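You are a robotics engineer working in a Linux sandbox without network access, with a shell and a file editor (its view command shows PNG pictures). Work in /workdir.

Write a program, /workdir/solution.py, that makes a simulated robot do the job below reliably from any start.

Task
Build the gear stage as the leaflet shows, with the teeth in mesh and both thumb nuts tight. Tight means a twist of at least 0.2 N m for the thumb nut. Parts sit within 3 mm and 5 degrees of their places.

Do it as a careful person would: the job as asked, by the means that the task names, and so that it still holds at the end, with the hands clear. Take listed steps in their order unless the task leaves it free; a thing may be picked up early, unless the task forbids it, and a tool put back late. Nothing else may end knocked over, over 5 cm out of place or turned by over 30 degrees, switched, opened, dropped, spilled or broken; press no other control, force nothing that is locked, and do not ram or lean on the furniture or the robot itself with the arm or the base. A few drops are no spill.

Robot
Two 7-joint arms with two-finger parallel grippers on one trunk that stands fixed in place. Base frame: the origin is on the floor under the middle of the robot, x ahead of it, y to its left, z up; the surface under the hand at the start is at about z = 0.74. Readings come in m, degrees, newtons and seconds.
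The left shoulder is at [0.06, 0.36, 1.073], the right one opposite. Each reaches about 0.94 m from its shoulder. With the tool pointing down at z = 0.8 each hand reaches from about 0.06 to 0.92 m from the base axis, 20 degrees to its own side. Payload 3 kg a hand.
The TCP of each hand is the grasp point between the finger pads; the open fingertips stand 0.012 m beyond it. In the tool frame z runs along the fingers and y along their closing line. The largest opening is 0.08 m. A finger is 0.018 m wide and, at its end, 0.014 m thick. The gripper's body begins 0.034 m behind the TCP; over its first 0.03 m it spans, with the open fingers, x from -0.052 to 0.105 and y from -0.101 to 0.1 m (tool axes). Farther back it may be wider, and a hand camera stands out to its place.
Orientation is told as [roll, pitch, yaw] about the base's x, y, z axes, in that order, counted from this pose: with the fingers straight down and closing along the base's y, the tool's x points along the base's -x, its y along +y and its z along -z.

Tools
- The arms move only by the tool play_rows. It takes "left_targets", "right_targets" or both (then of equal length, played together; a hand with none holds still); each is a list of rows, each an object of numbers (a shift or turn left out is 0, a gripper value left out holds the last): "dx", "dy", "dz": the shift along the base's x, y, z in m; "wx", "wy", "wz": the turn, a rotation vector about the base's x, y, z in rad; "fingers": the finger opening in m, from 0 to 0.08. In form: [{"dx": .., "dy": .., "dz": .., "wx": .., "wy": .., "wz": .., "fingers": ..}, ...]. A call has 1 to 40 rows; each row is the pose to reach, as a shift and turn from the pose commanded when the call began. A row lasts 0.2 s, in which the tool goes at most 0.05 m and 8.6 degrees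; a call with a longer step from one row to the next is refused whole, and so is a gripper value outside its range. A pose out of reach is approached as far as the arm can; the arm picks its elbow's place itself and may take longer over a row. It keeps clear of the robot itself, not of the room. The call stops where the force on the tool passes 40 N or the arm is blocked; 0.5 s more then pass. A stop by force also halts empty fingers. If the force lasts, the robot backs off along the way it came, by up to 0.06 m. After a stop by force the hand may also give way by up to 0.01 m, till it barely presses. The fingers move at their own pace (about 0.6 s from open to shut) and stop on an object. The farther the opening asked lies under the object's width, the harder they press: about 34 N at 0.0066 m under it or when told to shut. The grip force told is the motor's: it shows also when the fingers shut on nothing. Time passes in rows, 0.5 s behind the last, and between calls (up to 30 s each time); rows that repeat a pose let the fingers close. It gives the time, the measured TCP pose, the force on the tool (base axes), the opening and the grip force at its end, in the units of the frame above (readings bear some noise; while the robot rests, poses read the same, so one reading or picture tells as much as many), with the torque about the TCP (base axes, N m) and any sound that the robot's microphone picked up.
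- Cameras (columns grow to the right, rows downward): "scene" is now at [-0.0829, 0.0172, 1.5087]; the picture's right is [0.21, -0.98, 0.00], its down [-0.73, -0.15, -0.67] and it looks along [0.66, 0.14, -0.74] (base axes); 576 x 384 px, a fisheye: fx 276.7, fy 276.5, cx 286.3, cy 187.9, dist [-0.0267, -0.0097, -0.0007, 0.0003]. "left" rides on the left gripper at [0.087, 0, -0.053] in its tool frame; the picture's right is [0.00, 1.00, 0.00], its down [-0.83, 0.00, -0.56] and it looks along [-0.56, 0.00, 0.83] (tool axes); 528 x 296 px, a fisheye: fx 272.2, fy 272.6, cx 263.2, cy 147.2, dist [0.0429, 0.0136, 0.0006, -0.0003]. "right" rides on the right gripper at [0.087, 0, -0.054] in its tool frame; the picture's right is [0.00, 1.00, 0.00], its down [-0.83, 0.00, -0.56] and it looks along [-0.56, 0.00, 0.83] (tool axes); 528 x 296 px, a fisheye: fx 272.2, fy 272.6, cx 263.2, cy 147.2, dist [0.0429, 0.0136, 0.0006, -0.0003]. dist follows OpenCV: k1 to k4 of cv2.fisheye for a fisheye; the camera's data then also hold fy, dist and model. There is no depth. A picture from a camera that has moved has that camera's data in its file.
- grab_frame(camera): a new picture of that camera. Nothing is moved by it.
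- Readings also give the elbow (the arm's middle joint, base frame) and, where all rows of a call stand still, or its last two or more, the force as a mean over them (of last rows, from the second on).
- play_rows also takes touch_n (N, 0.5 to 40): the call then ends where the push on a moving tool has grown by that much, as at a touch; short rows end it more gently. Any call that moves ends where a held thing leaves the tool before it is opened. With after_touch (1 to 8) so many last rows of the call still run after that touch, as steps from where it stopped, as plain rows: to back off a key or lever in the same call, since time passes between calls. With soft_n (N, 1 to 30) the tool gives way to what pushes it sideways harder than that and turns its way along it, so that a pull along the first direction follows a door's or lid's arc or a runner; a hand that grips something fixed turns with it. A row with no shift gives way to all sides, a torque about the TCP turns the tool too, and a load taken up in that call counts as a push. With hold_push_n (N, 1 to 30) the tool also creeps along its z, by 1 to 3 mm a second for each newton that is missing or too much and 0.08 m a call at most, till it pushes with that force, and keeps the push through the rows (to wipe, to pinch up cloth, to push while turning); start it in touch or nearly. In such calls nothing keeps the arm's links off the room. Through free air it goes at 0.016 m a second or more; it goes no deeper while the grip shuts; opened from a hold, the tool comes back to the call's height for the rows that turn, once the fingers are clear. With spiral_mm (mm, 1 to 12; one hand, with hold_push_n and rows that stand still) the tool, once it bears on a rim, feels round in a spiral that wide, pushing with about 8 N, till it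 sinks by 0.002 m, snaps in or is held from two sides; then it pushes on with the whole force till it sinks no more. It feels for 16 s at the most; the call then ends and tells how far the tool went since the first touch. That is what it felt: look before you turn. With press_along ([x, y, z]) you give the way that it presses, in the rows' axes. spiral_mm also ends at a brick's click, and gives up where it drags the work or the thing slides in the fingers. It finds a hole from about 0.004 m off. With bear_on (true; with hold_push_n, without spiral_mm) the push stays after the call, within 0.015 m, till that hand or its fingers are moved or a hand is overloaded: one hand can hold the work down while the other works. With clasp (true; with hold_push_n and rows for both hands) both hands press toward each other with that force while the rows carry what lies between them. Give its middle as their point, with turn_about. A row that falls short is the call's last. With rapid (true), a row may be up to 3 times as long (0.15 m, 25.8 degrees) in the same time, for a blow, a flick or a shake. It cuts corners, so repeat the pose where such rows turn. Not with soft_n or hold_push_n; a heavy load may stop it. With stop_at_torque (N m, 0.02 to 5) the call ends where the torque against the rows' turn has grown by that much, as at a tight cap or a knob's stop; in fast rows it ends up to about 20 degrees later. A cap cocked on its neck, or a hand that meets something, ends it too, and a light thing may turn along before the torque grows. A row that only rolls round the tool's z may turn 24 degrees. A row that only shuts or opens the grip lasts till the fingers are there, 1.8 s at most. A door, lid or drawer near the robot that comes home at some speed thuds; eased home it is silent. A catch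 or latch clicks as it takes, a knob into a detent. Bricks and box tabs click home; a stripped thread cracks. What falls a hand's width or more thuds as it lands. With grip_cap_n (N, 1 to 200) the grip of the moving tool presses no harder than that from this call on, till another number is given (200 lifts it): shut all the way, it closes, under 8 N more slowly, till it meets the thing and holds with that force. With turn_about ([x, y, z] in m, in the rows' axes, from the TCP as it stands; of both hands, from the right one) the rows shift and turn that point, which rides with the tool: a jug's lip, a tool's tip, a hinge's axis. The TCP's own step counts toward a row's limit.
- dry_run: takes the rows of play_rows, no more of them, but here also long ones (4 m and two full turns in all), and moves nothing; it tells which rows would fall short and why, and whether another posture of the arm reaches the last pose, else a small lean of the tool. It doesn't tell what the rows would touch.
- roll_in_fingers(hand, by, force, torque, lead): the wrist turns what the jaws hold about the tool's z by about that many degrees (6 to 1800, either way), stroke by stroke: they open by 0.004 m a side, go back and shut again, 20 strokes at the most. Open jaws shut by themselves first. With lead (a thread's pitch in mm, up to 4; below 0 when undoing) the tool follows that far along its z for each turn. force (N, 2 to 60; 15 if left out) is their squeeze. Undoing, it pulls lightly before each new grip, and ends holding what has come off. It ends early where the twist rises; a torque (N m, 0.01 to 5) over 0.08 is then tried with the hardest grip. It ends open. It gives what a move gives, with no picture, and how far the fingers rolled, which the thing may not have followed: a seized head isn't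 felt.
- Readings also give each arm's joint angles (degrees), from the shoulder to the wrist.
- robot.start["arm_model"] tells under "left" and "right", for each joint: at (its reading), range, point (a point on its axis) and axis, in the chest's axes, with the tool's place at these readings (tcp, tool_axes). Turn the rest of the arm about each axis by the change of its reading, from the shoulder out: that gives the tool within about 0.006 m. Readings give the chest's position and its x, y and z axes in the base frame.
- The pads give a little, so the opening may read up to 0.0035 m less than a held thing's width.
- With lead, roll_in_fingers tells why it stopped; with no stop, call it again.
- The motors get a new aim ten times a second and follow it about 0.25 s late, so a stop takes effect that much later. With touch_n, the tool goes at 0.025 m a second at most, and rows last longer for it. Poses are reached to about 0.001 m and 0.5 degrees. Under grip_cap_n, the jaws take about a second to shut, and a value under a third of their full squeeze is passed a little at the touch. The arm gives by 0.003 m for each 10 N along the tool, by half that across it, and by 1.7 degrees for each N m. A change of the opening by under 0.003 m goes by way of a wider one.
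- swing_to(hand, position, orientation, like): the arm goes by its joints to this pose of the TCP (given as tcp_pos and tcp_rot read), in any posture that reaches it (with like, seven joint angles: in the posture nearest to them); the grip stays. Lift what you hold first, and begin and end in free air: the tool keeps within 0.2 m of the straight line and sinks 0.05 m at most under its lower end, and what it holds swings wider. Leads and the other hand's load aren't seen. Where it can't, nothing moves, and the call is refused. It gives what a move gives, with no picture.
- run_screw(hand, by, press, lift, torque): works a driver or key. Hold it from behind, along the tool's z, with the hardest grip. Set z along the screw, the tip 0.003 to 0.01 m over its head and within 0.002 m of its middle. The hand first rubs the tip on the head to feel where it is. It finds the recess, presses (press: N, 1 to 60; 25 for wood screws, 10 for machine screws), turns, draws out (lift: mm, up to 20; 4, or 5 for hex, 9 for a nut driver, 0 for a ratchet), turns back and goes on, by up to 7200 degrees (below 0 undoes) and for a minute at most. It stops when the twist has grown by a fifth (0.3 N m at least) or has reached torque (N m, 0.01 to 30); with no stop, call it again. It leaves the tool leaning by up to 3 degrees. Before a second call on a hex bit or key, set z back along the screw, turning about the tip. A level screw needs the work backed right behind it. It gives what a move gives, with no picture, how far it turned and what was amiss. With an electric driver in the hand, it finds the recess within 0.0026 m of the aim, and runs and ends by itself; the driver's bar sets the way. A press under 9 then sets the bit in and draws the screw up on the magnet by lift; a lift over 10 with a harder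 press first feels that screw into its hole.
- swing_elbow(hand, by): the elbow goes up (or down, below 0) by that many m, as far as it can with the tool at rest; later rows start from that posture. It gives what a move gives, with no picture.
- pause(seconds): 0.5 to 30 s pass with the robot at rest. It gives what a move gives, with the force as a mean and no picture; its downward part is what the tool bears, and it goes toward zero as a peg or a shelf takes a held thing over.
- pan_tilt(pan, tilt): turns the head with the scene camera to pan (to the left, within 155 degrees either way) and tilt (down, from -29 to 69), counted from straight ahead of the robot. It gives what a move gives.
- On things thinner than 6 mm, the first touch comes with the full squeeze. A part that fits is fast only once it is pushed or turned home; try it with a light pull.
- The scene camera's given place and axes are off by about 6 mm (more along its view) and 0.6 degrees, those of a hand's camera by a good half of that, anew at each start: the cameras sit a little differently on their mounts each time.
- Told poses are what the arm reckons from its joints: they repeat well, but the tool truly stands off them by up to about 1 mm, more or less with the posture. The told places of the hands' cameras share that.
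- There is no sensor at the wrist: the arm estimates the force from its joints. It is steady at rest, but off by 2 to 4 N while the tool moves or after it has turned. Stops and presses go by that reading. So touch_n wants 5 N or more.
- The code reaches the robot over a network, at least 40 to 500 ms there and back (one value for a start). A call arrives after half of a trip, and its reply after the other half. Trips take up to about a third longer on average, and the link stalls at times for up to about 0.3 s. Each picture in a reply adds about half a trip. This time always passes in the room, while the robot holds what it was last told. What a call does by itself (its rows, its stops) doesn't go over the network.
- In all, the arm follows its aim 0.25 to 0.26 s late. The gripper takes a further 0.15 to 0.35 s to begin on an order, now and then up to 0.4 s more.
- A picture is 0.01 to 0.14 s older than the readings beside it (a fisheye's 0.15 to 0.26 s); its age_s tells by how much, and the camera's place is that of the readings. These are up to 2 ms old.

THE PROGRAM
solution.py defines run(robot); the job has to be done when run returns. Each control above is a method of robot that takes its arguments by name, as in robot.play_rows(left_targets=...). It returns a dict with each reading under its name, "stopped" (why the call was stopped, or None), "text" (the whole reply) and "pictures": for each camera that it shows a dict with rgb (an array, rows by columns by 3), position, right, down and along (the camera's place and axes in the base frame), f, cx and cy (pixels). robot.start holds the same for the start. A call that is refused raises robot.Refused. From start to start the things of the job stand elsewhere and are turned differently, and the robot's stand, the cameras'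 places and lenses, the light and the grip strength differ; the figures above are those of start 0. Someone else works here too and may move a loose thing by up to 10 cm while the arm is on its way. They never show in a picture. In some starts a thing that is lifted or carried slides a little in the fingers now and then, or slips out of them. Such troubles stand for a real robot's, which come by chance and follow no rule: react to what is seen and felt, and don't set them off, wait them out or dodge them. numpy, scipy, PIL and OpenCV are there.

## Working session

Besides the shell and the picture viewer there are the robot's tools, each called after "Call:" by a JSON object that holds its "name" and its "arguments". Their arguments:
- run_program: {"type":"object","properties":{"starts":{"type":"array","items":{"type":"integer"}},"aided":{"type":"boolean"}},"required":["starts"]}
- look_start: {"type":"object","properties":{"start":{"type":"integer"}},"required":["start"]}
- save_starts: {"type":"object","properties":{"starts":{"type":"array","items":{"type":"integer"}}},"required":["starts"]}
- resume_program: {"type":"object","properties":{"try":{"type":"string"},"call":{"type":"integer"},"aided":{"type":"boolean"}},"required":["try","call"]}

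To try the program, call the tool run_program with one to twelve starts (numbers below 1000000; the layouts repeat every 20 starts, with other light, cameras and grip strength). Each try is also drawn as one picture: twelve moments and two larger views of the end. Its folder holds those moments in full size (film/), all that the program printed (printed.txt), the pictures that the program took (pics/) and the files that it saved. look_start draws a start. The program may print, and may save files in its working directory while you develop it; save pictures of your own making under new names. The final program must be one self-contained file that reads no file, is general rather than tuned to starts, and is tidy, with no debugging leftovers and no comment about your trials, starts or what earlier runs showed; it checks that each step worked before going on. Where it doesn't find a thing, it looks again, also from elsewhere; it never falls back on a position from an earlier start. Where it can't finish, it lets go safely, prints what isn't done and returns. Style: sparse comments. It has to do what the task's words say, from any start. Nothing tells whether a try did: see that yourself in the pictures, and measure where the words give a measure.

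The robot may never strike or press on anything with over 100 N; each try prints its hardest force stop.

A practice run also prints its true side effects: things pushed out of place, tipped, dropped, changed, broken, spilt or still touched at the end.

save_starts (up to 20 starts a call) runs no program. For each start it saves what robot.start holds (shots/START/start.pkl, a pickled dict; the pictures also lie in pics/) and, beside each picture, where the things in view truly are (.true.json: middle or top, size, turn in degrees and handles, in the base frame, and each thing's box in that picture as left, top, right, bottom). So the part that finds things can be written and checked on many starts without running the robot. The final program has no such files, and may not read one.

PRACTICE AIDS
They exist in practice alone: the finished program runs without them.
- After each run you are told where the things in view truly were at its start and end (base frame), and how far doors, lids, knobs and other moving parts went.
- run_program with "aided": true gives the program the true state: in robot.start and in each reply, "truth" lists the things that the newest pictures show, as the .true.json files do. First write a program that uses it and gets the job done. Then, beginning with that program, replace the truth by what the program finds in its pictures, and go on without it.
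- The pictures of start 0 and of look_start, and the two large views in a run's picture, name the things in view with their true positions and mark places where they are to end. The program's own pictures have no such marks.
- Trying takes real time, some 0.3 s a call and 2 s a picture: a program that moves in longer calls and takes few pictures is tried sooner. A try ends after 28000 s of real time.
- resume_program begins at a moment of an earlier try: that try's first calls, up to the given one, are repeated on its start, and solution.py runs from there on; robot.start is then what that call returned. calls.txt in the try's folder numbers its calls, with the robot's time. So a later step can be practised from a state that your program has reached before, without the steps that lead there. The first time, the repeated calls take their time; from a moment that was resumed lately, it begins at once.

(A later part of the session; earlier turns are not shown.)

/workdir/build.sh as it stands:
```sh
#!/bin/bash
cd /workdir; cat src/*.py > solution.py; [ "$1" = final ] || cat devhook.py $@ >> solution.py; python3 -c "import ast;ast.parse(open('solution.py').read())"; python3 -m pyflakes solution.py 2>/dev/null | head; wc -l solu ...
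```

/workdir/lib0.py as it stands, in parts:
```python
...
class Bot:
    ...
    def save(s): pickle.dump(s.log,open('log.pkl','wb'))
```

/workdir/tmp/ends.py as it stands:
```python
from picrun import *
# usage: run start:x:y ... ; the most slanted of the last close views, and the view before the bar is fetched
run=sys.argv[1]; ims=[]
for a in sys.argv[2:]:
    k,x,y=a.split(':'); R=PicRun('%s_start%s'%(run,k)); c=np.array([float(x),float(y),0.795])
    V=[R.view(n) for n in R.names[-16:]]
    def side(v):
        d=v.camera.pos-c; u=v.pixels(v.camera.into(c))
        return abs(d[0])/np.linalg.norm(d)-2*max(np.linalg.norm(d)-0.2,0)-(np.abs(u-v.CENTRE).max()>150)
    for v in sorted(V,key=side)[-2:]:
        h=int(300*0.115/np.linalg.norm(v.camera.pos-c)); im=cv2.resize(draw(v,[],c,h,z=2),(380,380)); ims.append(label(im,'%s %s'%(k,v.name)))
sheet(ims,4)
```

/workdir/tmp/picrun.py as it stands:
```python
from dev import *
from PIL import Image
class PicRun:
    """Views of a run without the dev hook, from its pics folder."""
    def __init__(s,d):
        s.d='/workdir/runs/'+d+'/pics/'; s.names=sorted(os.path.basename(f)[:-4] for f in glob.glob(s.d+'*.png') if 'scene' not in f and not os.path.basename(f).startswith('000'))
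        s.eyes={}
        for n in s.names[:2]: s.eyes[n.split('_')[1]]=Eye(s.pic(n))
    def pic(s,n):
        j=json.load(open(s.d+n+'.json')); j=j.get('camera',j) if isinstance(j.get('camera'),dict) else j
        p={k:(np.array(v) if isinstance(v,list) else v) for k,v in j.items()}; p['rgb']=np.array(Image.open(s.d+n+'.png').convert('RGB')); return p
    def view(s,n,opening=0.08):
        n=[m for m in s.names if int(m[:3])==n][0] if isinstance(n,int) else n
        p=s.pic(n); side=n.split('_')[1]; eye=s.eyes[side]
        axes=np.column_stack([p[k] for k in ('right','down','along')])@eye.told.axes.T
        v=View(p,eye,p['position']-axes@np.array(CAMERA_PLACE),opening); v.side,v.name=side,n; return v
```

```bash
cd /workdir && ./build.sh final && cp solution.py tmp/final_v5.py && awk 'length>135' solution.py | wc -l; diff tmp/final_v4.py solution.py | grep -c '^[<>]'; grep -v -i "look\|scan" runs/059_start180/log.txt | cut -c1-170 | head -70
```

```text
1979 solution.py
0
29
   #1 t231 l  [0.4198, 0.2497, 1.1] [0.3, 4.8, 0.1] 0.0796 [3.9, -1.5, 0.5] q3 24.4 ez 1.3812 
   #2 t234 r  [0.4197, -0.2502, 1.1003] [0.4, 4.9, 0.2] 0.0801 [-1.2, -0.2, -0.9] q3 -9.0 ez 1.389 
   #3 pic 0 left
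   #4 pic 1 right
LOCATE 1.2736 [ 0.4066 -0.0296  0.74  ] -0.2938 cpu 1.6
LOCATE 0.8786 [ 0.6398 -0.0192  0.74  ] 0.5189 cpu 0.6
   #5 t240 l  [0.3497, 0.7509, 1.0607] [0.1, 0.1, 0.2] 0.0796 [4.2, -3.2, 1.8] q3 -19.6 ez 1.3981 
   #6 t240 l  [0.3501, 0.7506, 1.0604] [0.3, 0.1, 0.3] 0.0796 [4.1, -2.1, 1.5] q3 -19.5 ez 1.398 
   #7 t242 r  [0.3877, -0.3291, 0.9343] [0.1, 22.1, 0.1] 0.0801 [0.2, -0.3, 0.2] q3 -19.1 ez 1.398 
   #8 pic 2 right
   #9 t244 r  [0.578, -0.3305, 0.9297] [0.0, 12.4, 0.2] 0.0801 [-1.2, -0.8, 0.2] q3 -18.7 ez 1.364 
   #10 t244 r  [0.5779, -0.3303, 0.9291] [0.0, 12.2, 0.2] 0.0801 [-1.0, -1.6, 0.1] q3 -18.8 ez 1.364 
   #11 pic 3 right
   #12 t246 r  [0.5497, -0.1199, 0.925] [-0.3, -0.1, -0.2] 0.0801 [0.2, 0.5, 0.6] q3 -8.8 ez 1.367 
   #13 t247 r  [0.5496, -0.12, 0.925] [-0.1, -0.1, -0.1] 0.0801 [0.0, 0.1, 0.2] q3 -8.8 ez 1.367 
   #14 pic 4 right
   #15 t249 r  [0.3388, -0.1198, 0.9296] [-0.1, 12.0, -0.1] 0.0801 [-0.8, -0.6, 0.0] q3 -6.4 ez 1.399 
   #16 t250 r  [0.3393, -0.1196, 0.9295] [-0.1, 12.1, -0.1] 0.0801 [-0.9, -0.5, 0.1] q3 -6.5 ez 1.399 
   #17 pic 5 right
   #18 t252 r  [0.4035, -0.0271, 0.8536] [0.0, -0.1, -30.0] 0.0801 [-0.9, 0.1, -1.7] q3 -3.7 ez 1.366 
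   #19 t253 r  [0.4034, -0.0276, 0.8536] [0.1, 0.0, -29.9] 0.0801 [-0.7, 0.0, -1.8] q3 -3.7 ez 1.366 
   #20 pic 6 right
   #21 t256 r  [0.4042, -0.0317, 0.8536] [0.1, 0.0, 45.3] 0.0801 [1.1, 0.2, 1.9] q3 6.9 ez 1.367 
   #22 pic 7 right
   #23 t258 r  [0.4087, -0.032, 0.8538] [0.1, 0.1, 120.0] 0.0801 [1.9, 0.1, 2.8] q3 17.3 ez 1.3649 
   #24 t259 r  [0.4087, -0.0319, 0.8539] [0.1, 0.1, 119.8] 0.0801 [1.5, 0.2, 3.2] q3 17.2 ez 1.3647 
   #25 pic 8 right
   #26 t262 r  [0.41, -0.0288, 0.8533] [0.1, 0.0, -164.8] 0.0801 [1.6, 0.9, 2.7] q3 26.0 ez 1.3631 
   #27 pic 9 right
CALIBRATE 0.4978 [ 0.4054 -0.03    0.74  ] -0.1657 mount [ 3.6962 -2.4827  1.1017]  None cpu 1.4
   #28 t269 r  [0.3603, -0.6338, 1.0277] [0.1, 0.0, 31.2] 0.0801 [1.1, -0.2, -0.6] q3 1.3 ez 1.397 
   #29 t271 r  [0.3503, -0.749, 1.0602] [0.3, 0.1, 0.0] 0.0801 [0.7, 1.1, -0.9] q3 -2.3 ez 1.398 
   #30 t272 r  [0.35, -0.7498, 1.0606] [0.2, 0.1, 0.2] 0.0801 [0.1, 0.6, -0.8] q3 -2.4 ez 1.398 
   #31 t274 r {'hand': 'right', 'position': [np.float64(0.35), np.float64(-0.75), np.float64(1.06)], 'orientation': [0, 0, 0], 'like': [-15, -12, -37, 131, -9, 59, -47]} 
   #32 t277 l  [0.3906, 0.2702, 0.9349] [0.3, 22.0, 0.0] 0.0796 [3.2, -0.8, 0.3] q3 20.6 ez 1.3981 
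   #33 t278 l  [0.3908, 0.2706, 0.935] [0.1, 22.0, 0.0] 0.0796 [3.5, -0.7, 0.5] q3 20.6 ez 1.3981 
   #34 pic 10 left
   #35 t280 l  [0.5813, 0.2699, 0.929] [0.3, 12.0, 0.0] 0.0796 [3.0, -1.3, 0.5] q3 18.0 ez 1.3602 
   #36 t281 l  [0.581, 0.2694, 0.9293] [0.3, 11.9, 0.1] 0.0796 [3.6, -1.0, 0.2] q3 18.0 ez 1.3599 
   #37 pic 11 left
   #38 t283 l  [0.5505, 0.0595, 0.9244] [0.3, 0.0, 0.2] 0.0796 [4.3, -1.3, -0.1] q3 25.9 ez 1.352 
   #39 pic 12 left
   #40 t285 l  [0.3393, 0.061, 0.9287] [0.0, 11.7, 0.0] 0.0796 [4.8, -1.3, 0.5] q3 34.4 ez 1.3949 
   #41 pic 13 left
   #42 t287 l  [0.404, -0.0313, 0.8537] [0.3, -0.2, 30.2] 0.0796 [5.1, -2.2, 0.8] q3 26.3 ez 1.348 
   #43 pic 14 left
   #44 t290 l  [0.4047, -0.0265, 0.8541] [0.1, -0.1, -44.9] 0.0796 [3.2, -1.7, -0.8] q3 39.9 ez 1.3439 
   #45 t291 l  [0.4045, -0.027, 0.8538] [0.1, -0.1, -44.7] 0.0796 [2.9, -1.5, -0.8] q3 39.8 ez 1.3431 
   #46 pic 15 left
   #47 t293 l  [0.4083, -0.0265, 0.8543] [0.1, 0.0, -120.1] 0.0796 [0.5, -1.1, -1.1] q3 52.7 ez 1.3279 
   #48 pic 16 left
   #49 t296 l  [0.4102, -0.0297, 0.8542] [0.0, -0.1, 165.0] 0.0796 [-0.2, -0.2, -1.6] q3 63.3 ez 1.2979 
   #50 t297 l  [0.4102, -0.0296, 0.8542] [0.0, -0.3, 165.1] 0.0796 [0.3, 0.1, -2.0] q3 63.3 ez 1.2979 
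   #51 pic 17 left
CALIBRATE 0.5172 [ 0.405  -0.0308  0.74  ] 0.0328 mount [ 3.7768 -0.2329 -2.6687]  None cpu 1.4
      output gear 0.33 [ 0.3065 -0.2096  0.7578] lean 15  cpu 2.8
      double gear 0.34 [0.421  0.2008 0.7595] lean 0  cpu 7.7
      pinion 0.38 [0.3507 0.2802 0.754 ] lean 0  cpu 0.9
      long spacer 0.65 [0.506 0.152 0.76 ] lean 0  
      short spacer 0.50 [ 0.6133 -0.1089  0.7455] lean 0  
      short spacer 0.47 [ 0.2817 -0.0289  0.7455] lean 0  cpu 3.0
      nut 0.39 [ 0.5455 -0.1684  0.757 ] lean 0  
      nut 0.33 [ 0.4605 -0.3365  0.757 ] lean 0  
      nut 0.12 [ 0.6407 -0.2184  0.7545] lean 128  
      nut 0.09 [ 0.6048 -0.0937  0.7544] lean 112  cpu 14.3
ATTEMPT pin t 297.0
   #52 t329 l  [0.5432, 0.1389, 0.869] [0.2, -0.3, 165.0] 0.0796 [-0.5, -1.2, -2.2] q3 65.0 ez 1.3009 
   #53 pic 18 left
   #54 t332 l  [0.5414, 0.1425, 0.8689] [0.0, -0.3, -104.7] 0.0796 [1.9, -0.3, -0.6] q3 51.7 ez 1.336 
   #55 pic 19 left
```

```bash
cd /workdir && grep -v "^   #" runs/059_start180/log.txt | grep -i "ATTEMPT\|SHOVE\|PICK\|GRASP\|pin 0.[3-9]\|LAY\|INSERT" | cut -c1-120 | head -50; grep -n " 4[34]\.[0-9], " runs/059_start180/log.txt | grep "0\.78" | head -5 | cut -c1-200
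```

```text
ATTEMPT pin t 297.0
      pin 0.43 [ 0.4054 -0.0326  0.7929] lean 0  
      pin 0.36 [0.4054 0.0106 0.789 ] lean 0  cpu 3.0
      pin 0.62 [ 0.4052 -0.0307  0.7913] lean 0  cpu 0.6
ATTEMPT pin t 368.7
      pin 0.60 [0.4048 0.0115 0.7907] lean 0  cpu 0.7
ATTEMPT pin t 374.0
      pin 0.30 [ 0.4254 -0.0348  0.772 ] lean 80  cpu 0.7
CHOOSE_GRASP right pin 2.0283 False [-0.0207 -0.      0.0156] 0.024 [ 0.4199 -0.0564  0.7853] [14.8415 -4.9126 65.4377] 
ATTEMPT pin t 666.4
      pin 0.37 [ 0.4243 -0.0325  0.7682] lean 90  cpu 0.7
CHOOSE_GRASP right pin None cpu 0.7
CHOOSE_GRASP right pin None cpu 5.2
CHOOSE_GRASP right pin 1.2341 False [0.0178 0.     0.0148] 0.024 [ 0.448  -0.0465  0.7776] [15.5041 14.4775 71.2233] cpu
ATTEMPT pin t 700.1
CHOOSE_GRASP right pin 0.8782 False [-0.0154 -0.      0.0176] 0.024 [ 0.4215 -0.0554  0.7905] [ 0.     -8.5587 72.0892] 
ATTEMPT pin t 724.2
      pin 0.39 [ 0.2501 -0.6459  0.769 ] lean 0  
      pin 0.37 [ 0.4213 -0.0337  0.7726] lean 79  cpu 0.7
CHOOSE_GRASP left pin None cpu 3.2
CHOOSE_GRASP left pin None cpu 2.3
CHOOSE_GRASP left pin None cpu 2.3
CHOOSE_GRASP left pin None cpu 0.2
CHOOSE_GRASP left pin None cpu 0.2
CHOOSE_GRASP left pin 0.8403 False [-0.0099 -0.      0.0153] 0.024 [ 0.4656 -0.0213  0.7782] [ -16.1735  -21.6937 -111.4
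ATTEMPT pin t 1029.4
      pin 0.34 [ 0.4249 -0.0345  0.7682] lean 90  cpu 0.4
CHOOSE_GRASP left pin None cpu 0.9
CHOOSE_GRASP left pin None cpu 1.1
CHOOSE_GRASP left pin 0.8877 False [-0.0099 -0.      0.0153] 0.024 [ 0.4519 -0.0311  0.7782] [ -16.1735  -21.6937 -110.2
ATTEMPT pin t 1446.1
      pin 0.38 [ 0.4367 -0.0391  0.7673] lean 82  cpu 0.5
CHOOSE_GRASP left pin 2.2255 False [0.0207 0.     0.0156] 0.017 [ 0.4565 -0.0236  0.7734] [16.0792 22.1794 47.718 ] cpu 
ATTEMPT pin t 1479.1
      pin 0.55 [ 0.4336 -0.2307  0.7542] lean 90  cpu 0.3
CHOOSE_GRASP left pin 0.071 False [0.0031 0.     0.0181] 0.024 [ 0.419  -0.2341  0.7649] [  -0.       45.     -166.7804]
FIT_HELD pin 0.4235 [-0.0832  0.      0.2232] tip 0.1  cpu 0.1
```

Call:
{"name": "run_program", "arguments": {"starts": [200,186,189,192,197,203]}}

```text
start 200: the program ran to its end; ended at 910 s after 431 calls; force stops 1, the hardest at 40 N; side effects: none; picture: runs/060_start200/film.png
truly, at the start (base frame, m): axle pin middle [0.54, 0.14, 0.778], turned -90.0 degrees; axle pin middle [0.54, 0.19, 0.778], turned -90.0 degrees; axle pin middle [0.54, 0.24, 0.778], turned -90.0 degrees; brass pinion middle [0.351, 0.28, 0.754], turned 139.0 degrees; double gear middle [0.421, 0.201, 0.759], turned 89.0 degrees; output gear middle [0.307, -0.209, 0.758], turned -9.0 degrees; short spacer middle [0.282, -0.028, 0.745], turned 114.0 degrees; short spacer middle [0.613, -0.109, 0.745], turned -48.0 degrees; long spacer middle [0.506, 0.152, 0.76], turned -91.0 degrees; bridge bar middle [0.535, -0.03, 0.765], turned -90.0 degrees; thumb nut middle [0.545, -0.168, 0.757], turned 46.0 degrees; thumb nut middle [0.46, -0.336, 0.757], turned 81.0 degrees; gear stage leaflet middle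 [0.737, -0.019, 0.873], turned -90.0 degrees; gear kit board middle [0.455, -0.03, 0.754], turned -90.0 degrees; gear plate middle [0.405, -0.03, 0.79], turned -90.0 degrees
truly, at the end (base frame, m): axle pin middle [0.406, 0.012, 0.792], turned -91.0 degrees; axle pin middle [0.405, -0.03, 0.792], turned -122.0 degrees; axle pin middle [0.404, -0.073, 0.792], turned -91.0 degrees; double gear middle [0.405, -0.03, 0.787], turned 95.0 degrees; output gear middle [0.404, -0.073, 0.798], turned 46.0 degrees; bridge bar middle [0.405, -0.031, 0.814], turned -91.0 degrees; thumb nut middle [0.404, -0.118, 0.826], turned 22.0 degrees; thumb nut middle [0.406, 0.058, 0.826], turned 54.0 degrees
double gear: the double gear is not in the fingers
A nut is tight, at 0.29 N m.
A nut is tight, at 0.37 N m.
The gear stage is built.

start 186: the program ran to its end; ended at 737 s after 457 calls; force stops 1, the hardest at 40 N; side effects: none; picture: runs/060_start186/film.png
truly, at the start (base frame, m): axle pin middle [0.59, 0.04, 0.778], turned -90.0 degrees; axle pin middle [0.59, 0.09, 0.778], turned -90.0 degrees; axle pin middle [0.59, 0.14, 0.778], turned -90.0 degrees; brass pinion middle [0.42, 0.193, 0.753], turned 136.0 degrees; double gear middle [0.669, 0.169, 0.755], turned -41.0 degrees; output gear middle [0.478, -0.364, 0.759], turned -46.0 degrees; short spacer middle [0.386, -0.063, 0.754], turned 54.0 degrees; short spacer middle [0.539, -0.234, 0.754], turned 158.0 degrees; long spacer middle [0.674, -0.028, 0.748], turned -91.0 degrees; bridge bar middle [0.585, -0.13, 0.765], turned -90.0 degrees; thumb nut middle [0.637, -0.35, 0.757], turned -7.0 degrees; thumb nut middle [0.354, -0.267, 0.75], turned 46.0 degrees; gear plate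 middle [0.455, -0.13, 0.79], turned -90.0 degrees; gear kit board middle [0.505, -0.13, 0.754], turned -90.0 degrees; gear stage leaflet middle [0.821, -0.133, 0.873], turned -83.0 degrees
truly, at the end (base frame, m): axle pin middle [0.454, -0.088, 0.792], turned -91.0 degrees; axle pin middle [0.454, -0.13, 0.792], turned -121.0 degrees; axle pin middle [0.453, -0.172, 0.792], turned -174.0 degrees; brass pinion middle [0.454, -0.088, 0.782], turned 160.0 degrees; double gear middle [0.454, -0.13, 0.787], turned -99.0 degrees; output gear middle [0.453, -0.172, 0.798], turned -24.0 degrees; short spacer middle [0.453, -0.13, 0.803], turned 171.0 degrees; long spacer middle [0.454, -0.088, 0.798], turned -39.0 degrees; bridge bar middle [0.453, -0.129, 0.814], turned -91.0 degrees; thumb nut middle [0.452, -0.218, 0.826], turned -29.0 degrees; thumb nut middle [0.455, -0.042, 0.826], turned 18.0 degrees
A nut is tight, at 0.32 N m.
A nut is tight, at 0.24 N m.
The gear stage is built.

start 189: the program ran to its end; ended at 935 s after 572 calls; force stops 0; side effects: none; picture: runs/060_start189/film.png
truly, at the start (base frame, m): axle pin middle [0.54, 0.19, 0.778], turned -90.0 degrees; axle pin middle [0.54, 0.24, 0.778], turned -90.0 degrees; axle pin middle [0.54, 0.29, 0.778], turned -90.0 degrees; brass pinion middle [0.29, 0.152, 0.745], turned -64.0 degrees; double gear middle [0.685, 0.266, 0.75], turned 10.0 degrees; output gear middle [0.361, -0.229, 0.759], turned 69.0 degrees; short spacer middle [0.569, -0.257, 0.754], turned -14.0 degrees; short spacer middle [0.494, -0.297, 0.754], turned -117.0 degrees; long spacer middle [0.275, -0.124, 0.751], turned -93.0 degrees; bridge bar middle [0.535, 0.02, 0.765], turned -90.0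 degrees; thumb nut middle [0.333, -0.042, 0.757], turned 151.0 degrees; thumb nut middle [0.494, -0.345, 0.748], turned -167.0 degrees; gear kit board middle [0.455, 0.02, 0.754], turned -90.0 degrees; gear plate middle [0.405, 0.02, 0.79], turned -90.0 degrees; gear stage leaflet middle [0.775, -0.021, 0.873], turned -99.0 degrees
truly, at the end (base frame, m): axle pin middle [0.405, 0.063, 0.792], turned -74.0 degrees; axle pin middle [0.405, 0.021, 0.792], turned -113.0 degrees; axle pin middle [0.404, -0.022, 0.792], turned -80.0 degrees; brass pinion middle [0.405, 0.063, 0.782], turned -34.0 degrees; double gear middle [0.405, 0.02, 0.787], turned -29.0 degrees; output gear middle [0.404, -0.022, 0.798], turned 98.0 degrees; short spacer middle [0.405, 0.021, 0.803], turned -116.0 degrees; long spacer middle [0.405, 0.063, 0.798], turned -19.0 degrees; bridge bar middle [0.405, 0.021, 0.814], turned -91.0 degrees; thumb nut middle [0.403, -0.068, 0.826], turned 131.0 degrees; thumb nut middle [0.406, 0.108, 0.826], turned 172.0 degrees
pin: the pin is not in the fingers
pin: the pin is not in the fingers
pin: the pin is not in the fingers
double gear: the double gear is not in the fingers
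long spacer: it is not seen in its place
A nut is tight, at 0.25 N m.
A nut is tight, at 0.27 N m.
The gear stage is built.

start 192: the program ran to its end; ended at 894 s after 477 calls; force stops 0; side effects: none; picture: runs/060_start192/film.png
truly, at the start (base frame, m): axle pin middle [0.54, 0.19, 0.778], turned -90.0 degrees; axle pin middle [0.54, 0.24, 0.778], turned -90.0 degrees; axle pin middle [0.54, 0.29, 0.778], turned -90.0 degrees; brass pinion middle [0.325, -0.041, 0.754], turned -9.0 degrees; double gear middle [0.375, 0.227, 0.759], turned 148.0 degrees; output gear middle [0.527, -0.298, 0.759], turned -17.0 degrees; short spacer middle [0.406, -0.354, 0.745], turned 38.0 degrees; short spacer middle [0.275, -0.221, 0.745], turned 168.0 degrees; long spacer middle [0.505, 0.209, 0.76], turned 15.0 degrees; bridge bar middle [0.535, 0.02, 0.765], turned -90.0 degrees; thumb nut middle [0.304, -0.118, 0.75], turned 53.0 degrees; thumb nut middle [0.532, -0.173, 0.757], turned -156.0 degrees; gear stage leaflet middle [0.772, -0.032, 0.873], turned -84.0 degrees; gear kit board middle [0.455, 0.02, 0.754], turned -90.0 degrees; gear plate middle [0.405, 0.02, 0.79], turned -90.0 degrees
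truly, at the end (base frame, m): axle pin middle [0.405, 0.062, 0.792], turned -105.0 degrees; axle pin middle [0.405, 0.02, 0.792], turned -120.0 degrees; axle pin middle [0.405, -0.023, 0.792], turned -94.0 degrees; brass pinion middle [0.406, 0.062, 0.782], turned -35.0 degrees; double gear middle [0.405, 0.02, 0.787], turned 151.0 degrees; output gear middle [0.405, -0.022, 0.798], turned 7.0 degrees; long spacer middle [0.406, 0.062, 0.798], turned 45.0 degrees; bridge bar middle [0.405, 0.02, 0.814], turned -90.0 degrees; thumb nut middle [0.405, -0.068, 0.826], turned 39.0 degrees; thumb nut middle [0.405, 0.108, 0.826], turned -176.0 degrees
A nut is tight, at 0.30 N m.
A nut is tight, at 0.24 N m.
The gear stage is built.

start 197: the program ran to its end; ended at 957 s after 458 calls; force stops 0; side effects: none; picture: runs/060_start197/film.png
truly, at the start (base frame, m): axle pin middle [0.59, 0.19, 0.778], turned -90.0 degrees; axle pin middle [0.59, 0.24, 0.778], turned -90.0 degrees; axle pin middle [0.59, 0.29, 0.778], turned -90.0 degrees; brass pinion middle [0.573, 0.387, 0.745], turned 37.0 degrees; double gear middle [0.506, 0.276, 0.759], turned 60.0 degrees; output gear middle [0.615, -0.288, 0.759], turned 85.0 degrees; short spacer middle [0.326, -0.125, 0.745], turned -105.0 degrees; short spacer middle [0.631, 0.148, 0.754], turned -85.0 degrees; long spacer middle [0.659, 0.312, 0.751], turned -147.0 degrees; bridge bar middle [0.585, 0.02, 0.765], turned -90.0 degrees; thumb nut middle [0.466, -0.191, 0.757], turned -36.0 degrees; thumb nut middle [0.539, -0.06, 0.757], turned -65.0 degrees; gear stage leaflet middle [0.819, -0.068, 0.873], turned -103.0 degrees; gear kit board middle [0.505, 0.02, 0.754], turned -90.0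 degrees; gear plate middle [0.455, 0.02, 0.79], turned -90.0 degrees
truly, at the end (base frame, m): axle pin middle [0.455, 0.064, 0.792], turned -104.0 degrees; axle pin middle [0.454, 0.021, 0.792], turned -120.0 degrees; axle pin middle [0.454, -0.021, 0.792], turned -89.0 degrees; brass pinion middle [0.455, 0.063, 0.782], turned 22.0 degrees; double gear middle [0.455, 0.021, 0.787], turned 73.0 degrees; output gear middle [0.454, -0.021, 0.798], turned 85.0 degrees; long spacer middle [0.455, 0.064, 0.798], turned 168.0 degrees; bridge bar middle [0.455, 0.021, 0.814], turned -91.0 degrees; thumb nut middle [0.455, 0.109, 0.826], turned -65.0 degrees; thumb nut middle [0.454, -0.067, 0.826], turned -88.0 degrees
double gear: the double gear is not in the fingers
A nut is tight, at 0.38 N m.
nut: the nut is not in the fingers
A nut is tight, at 0.28 N m.
The gear stage is built.

start 203: the program ran to its end; ended at 888 s after 466 calls; force stops 0; side effects: none; picture: runs/060_start203/film.png
truly, at the start (base frame, m): axle pin middle [0.59, 0.04, 0.778], turned -90.0 degrees; axle pin middle [0.59, 0.09, 0.778], turned -90.0 degrees; axle pin middle [0.59, 0.14, 0.778], turned -90.0 degrees; brass pinion middle [0.538, -0.07, 0.754], turned 70.0 degrees; double gear middle [0.555, 0.215, 0.755], turned 137.0 degrees; output gear middle [0.575, -0.314, 0.759], turned 100.0 degrees; short spacer middle [0.635, -0.319, 0.754], turned -40.0 degrees; short spacer middle [0.397, -0.405, 0.754], turned 159.0 degrees; long spacer middle [0.366, -0.088, 0.76], turned -169.0 degrees; bridge bar middle [0.585, -0.13, 0.765], turned -90.0 degrees; thumb nut middle [0.332, -0.22, 0.748], turned 153.0 degrees; thumb nut middle [0.655, -0.119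, 0.75], turned 172.0 degrees; gear plate middle [0.455, -0.13, 0.79], turned -90.0 degrees; gear kit board middle [0.505, -0.13, 0.754], turned -90.0 degrees; gear stage leaflet middle [0.799, -0.175, 0.873], turned -87.0 degrees
truly, at the end (base frame, m): axle pin middle [0.456, -0.088, 0.792], turned -113.0 degrees; axle pin middle [0.456, -0.13, 0.792], turned -90.0 degrees; axle pin middle [0.455, -0.172, 0.792], turned -105.0 degrees; brass pinion middle [0.456, -0.088, 0.782], turned 116.0 degrees; double gear middle [0.456, -0.13, 0.787], turned 168.0 degrees; output gear middle [0.455, -0.172, 0.798], turned 126.0 degrees; long spacer middle [0.456, -0.088, 0.798], turned -140.0 degrees; bridge bar middle [0.455, -0.13, 0.814], turned -90.0 degrees; thumb nut middle [0.455, -0.218, 0.826], turned 134.0 degrees; thumb nut middle [0.456, -0.042, 0.826], turned 160.0 degrees
pin: the pin is not in the fingers
A nut is tight, at 0.23 N m.
A nut is tight, at 0.25 N m.
The gear stage is built.
```

```bash
cd /workdir && cmp solution.py tmp/final_v5.py && cmp solution.py runs/060_start200/solution.py && echo same; export PYTHONPATH=$PYTHONPATH:.:tmp; timeout 90 python3 tmp/ends.py 060 200:0.405:-0.03 186:0.455:-0.13 189:0.405:0.02 192:0.405:0.02 197:0.455:0.02 203:0.455:-0.13
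```

```text
same
```

View /workdir/tmp/a.png

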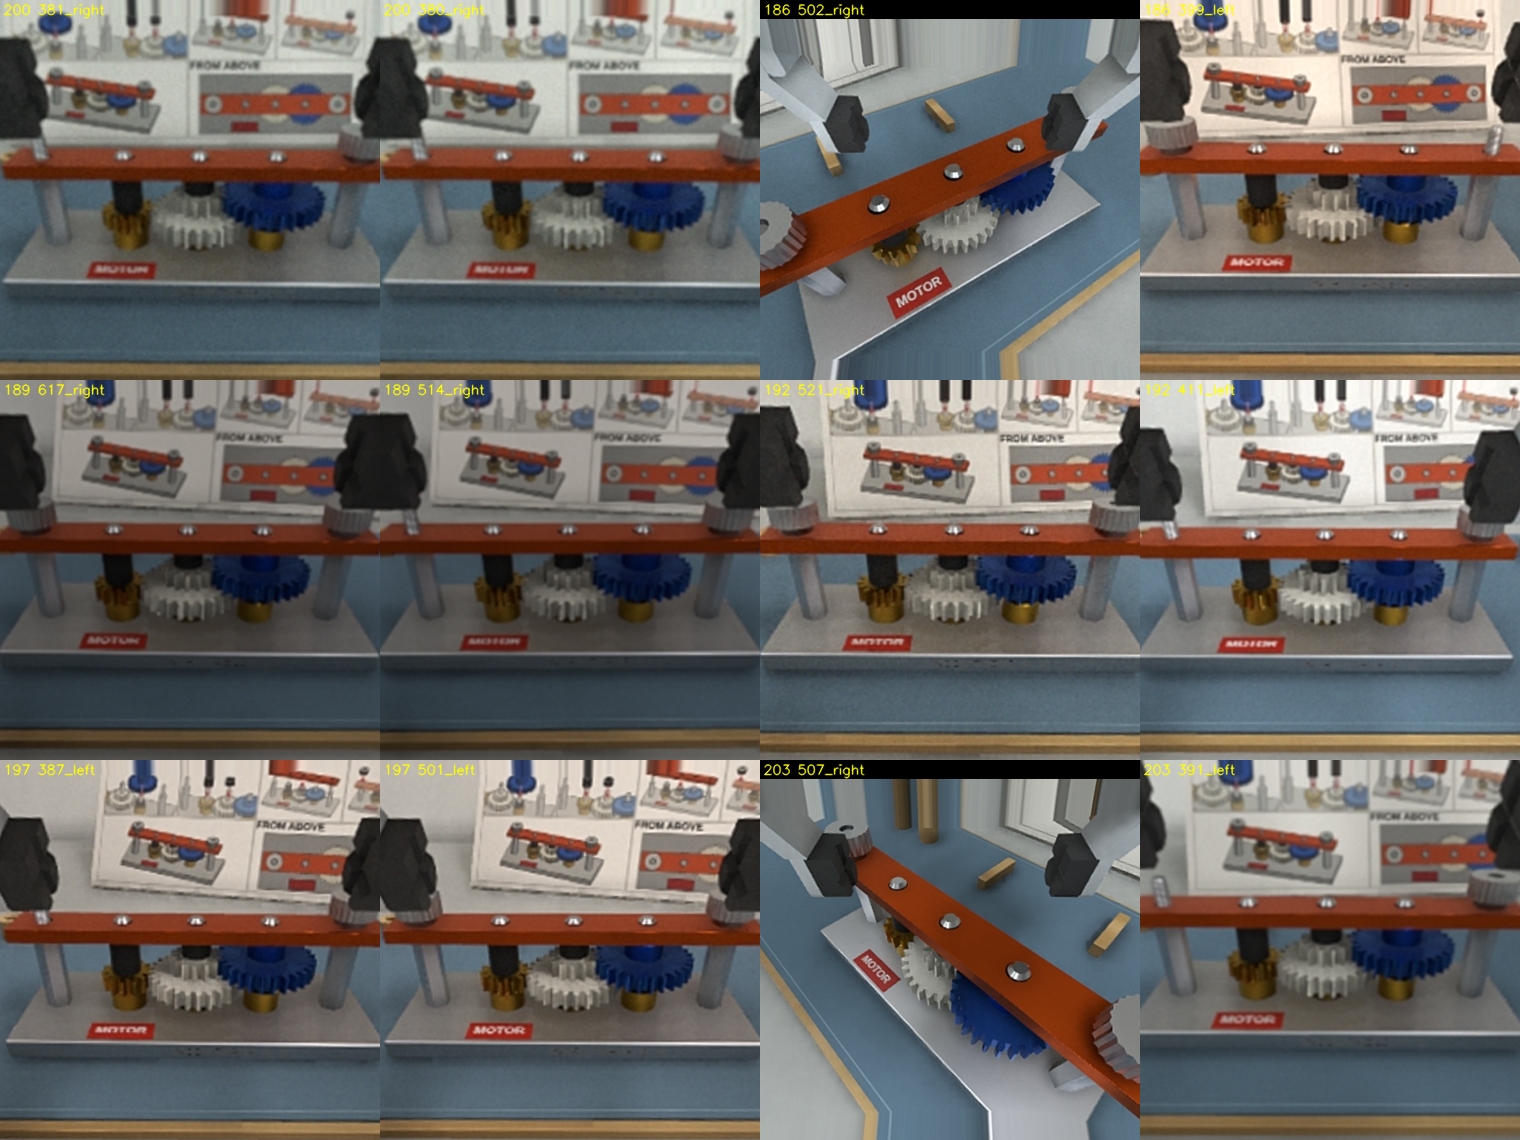

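```bash
cd /workdir && export PYTHONPATH=$PYTHONPATH:.:tmp; timeout 60 python3 tmp/ends.py 057 177:0.455:0.02 178:0.505:0.02 179:0.555:-0.13 && cp tmp/a.png tmp/b.png; timeout 60 python3 tmp/ends.py 058 181:0.405:-0.08 182:0.555:0.02 184:0.405:-0.08 185:0.405:0.02; python3 -c "
from PIL import Image
a,b=Image.open('tmp/b.png'),Image.open('tmp/a.png'); c=Image.new('RGB',(a.width,a.height+b.height)); c.paste(a,(0,0)); c.paste(b,(0,a.height)); c.save('tmp/c.png')"; python3 -m py_compile solution.py && cmp solution.py runs/060_start200/solution.py && echo "final == tried"; grep -n "open(\|pickle\|truth\|imwrite\|np.save\|np.load\|log(" solution.py; grep -n "^import\|^from" solution.py; grep -n "#" solution.py | cut -c1-150
```

```text
final == tried
42:# Colours as ranges of log(red / green), log(blue / green) and green.
273:            tint = np.log(smooth / smooth[..., 1:2])
415:    weights = np.log(crowd // 4 + 0.5) - np.log(np.arange(1, crowd // 4 + 1))
2:import collections
3:import copy
4:import functools
5:import itertools
7:import cv2
8:import numpy as np
9:from scipy.spatial.transform import Rotation
15:# The kit as it is laid out: origin on the table under the middle of the gear plate, y toward the motor label.
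27:# Round parts as tiers of (radius, bottom, top, teeth) about their middle, and the radius of the bore.
38:# For a hold from above: the height of the TCP over the part's middle, and the width between the pads.
42:# Colours as ranges of log(red / green), log(blue / green) and green.
591:    # A standing pin mirrors the ground and has no colour of its own.
614:        # A lying pin shows a band of gleams rather than an outline.
693:        # The bar's roll hardly shows, so lying flat is preferred.
732:        # A nut on its side looks much the same at several headings.
962:# How much wider than a part the fingers open, and what each gap costs.
965:# Looks as (slant of the line of sight, pitch of the tool, distance), the best first.
969:# Pushing fingers as (pitches, shifts aside): squarely behind a part, or reaching over one that is hemmed in.
1343:# The leaflet's steps: a kind of part, the places along the plate that take one, and the height of its foot there.
1353:# Sideways shifts with which a part that does not go in feels for its way.
1777:                # Tooth stands on tooth: turn a little, and ease away from the other gear, since the pins have play.
1849:            # The fingers bear the most twist on a flat of the knurl, so short turns try every phase.
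1901:            # The twist can shift the plate.
```

View /workdir/tmp/c.png

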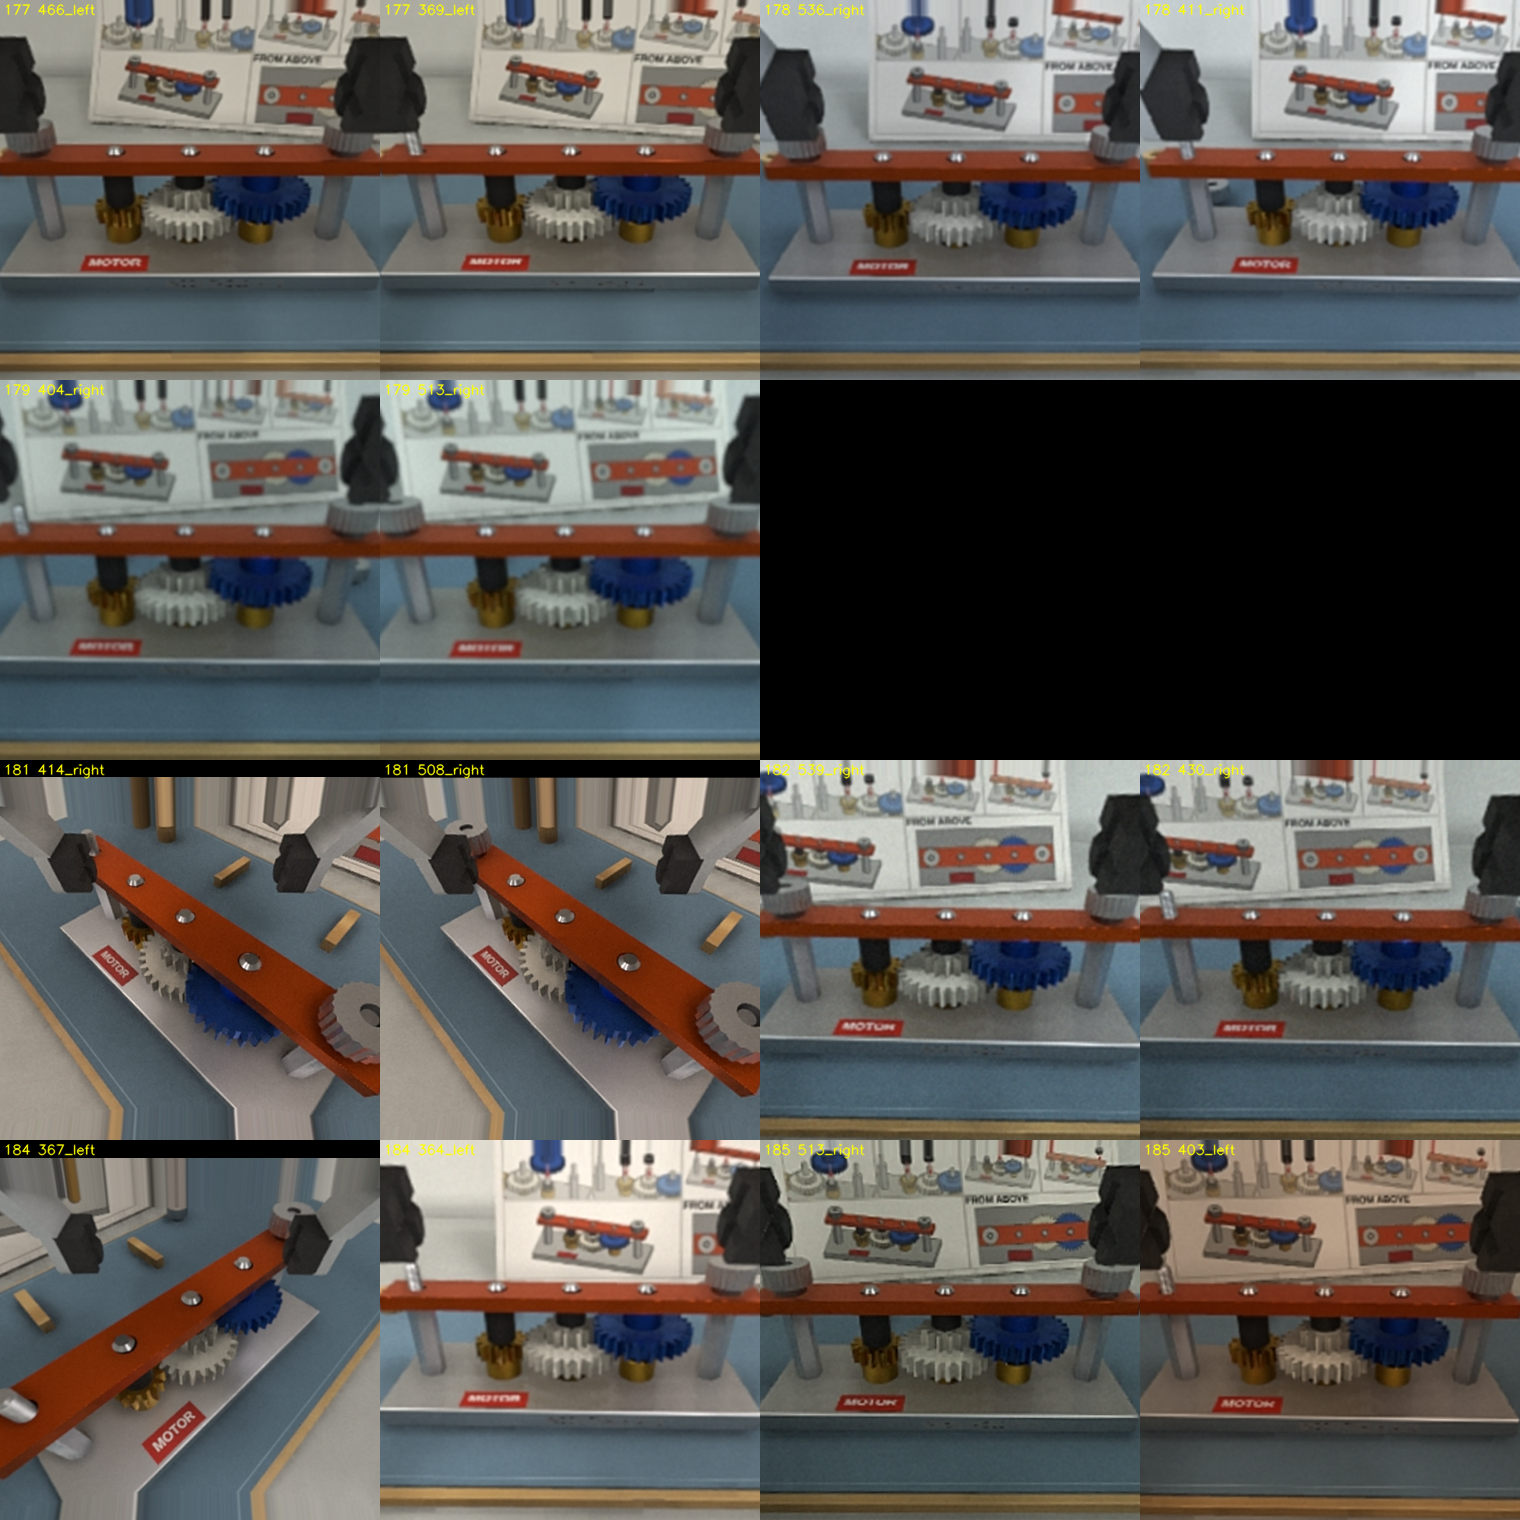

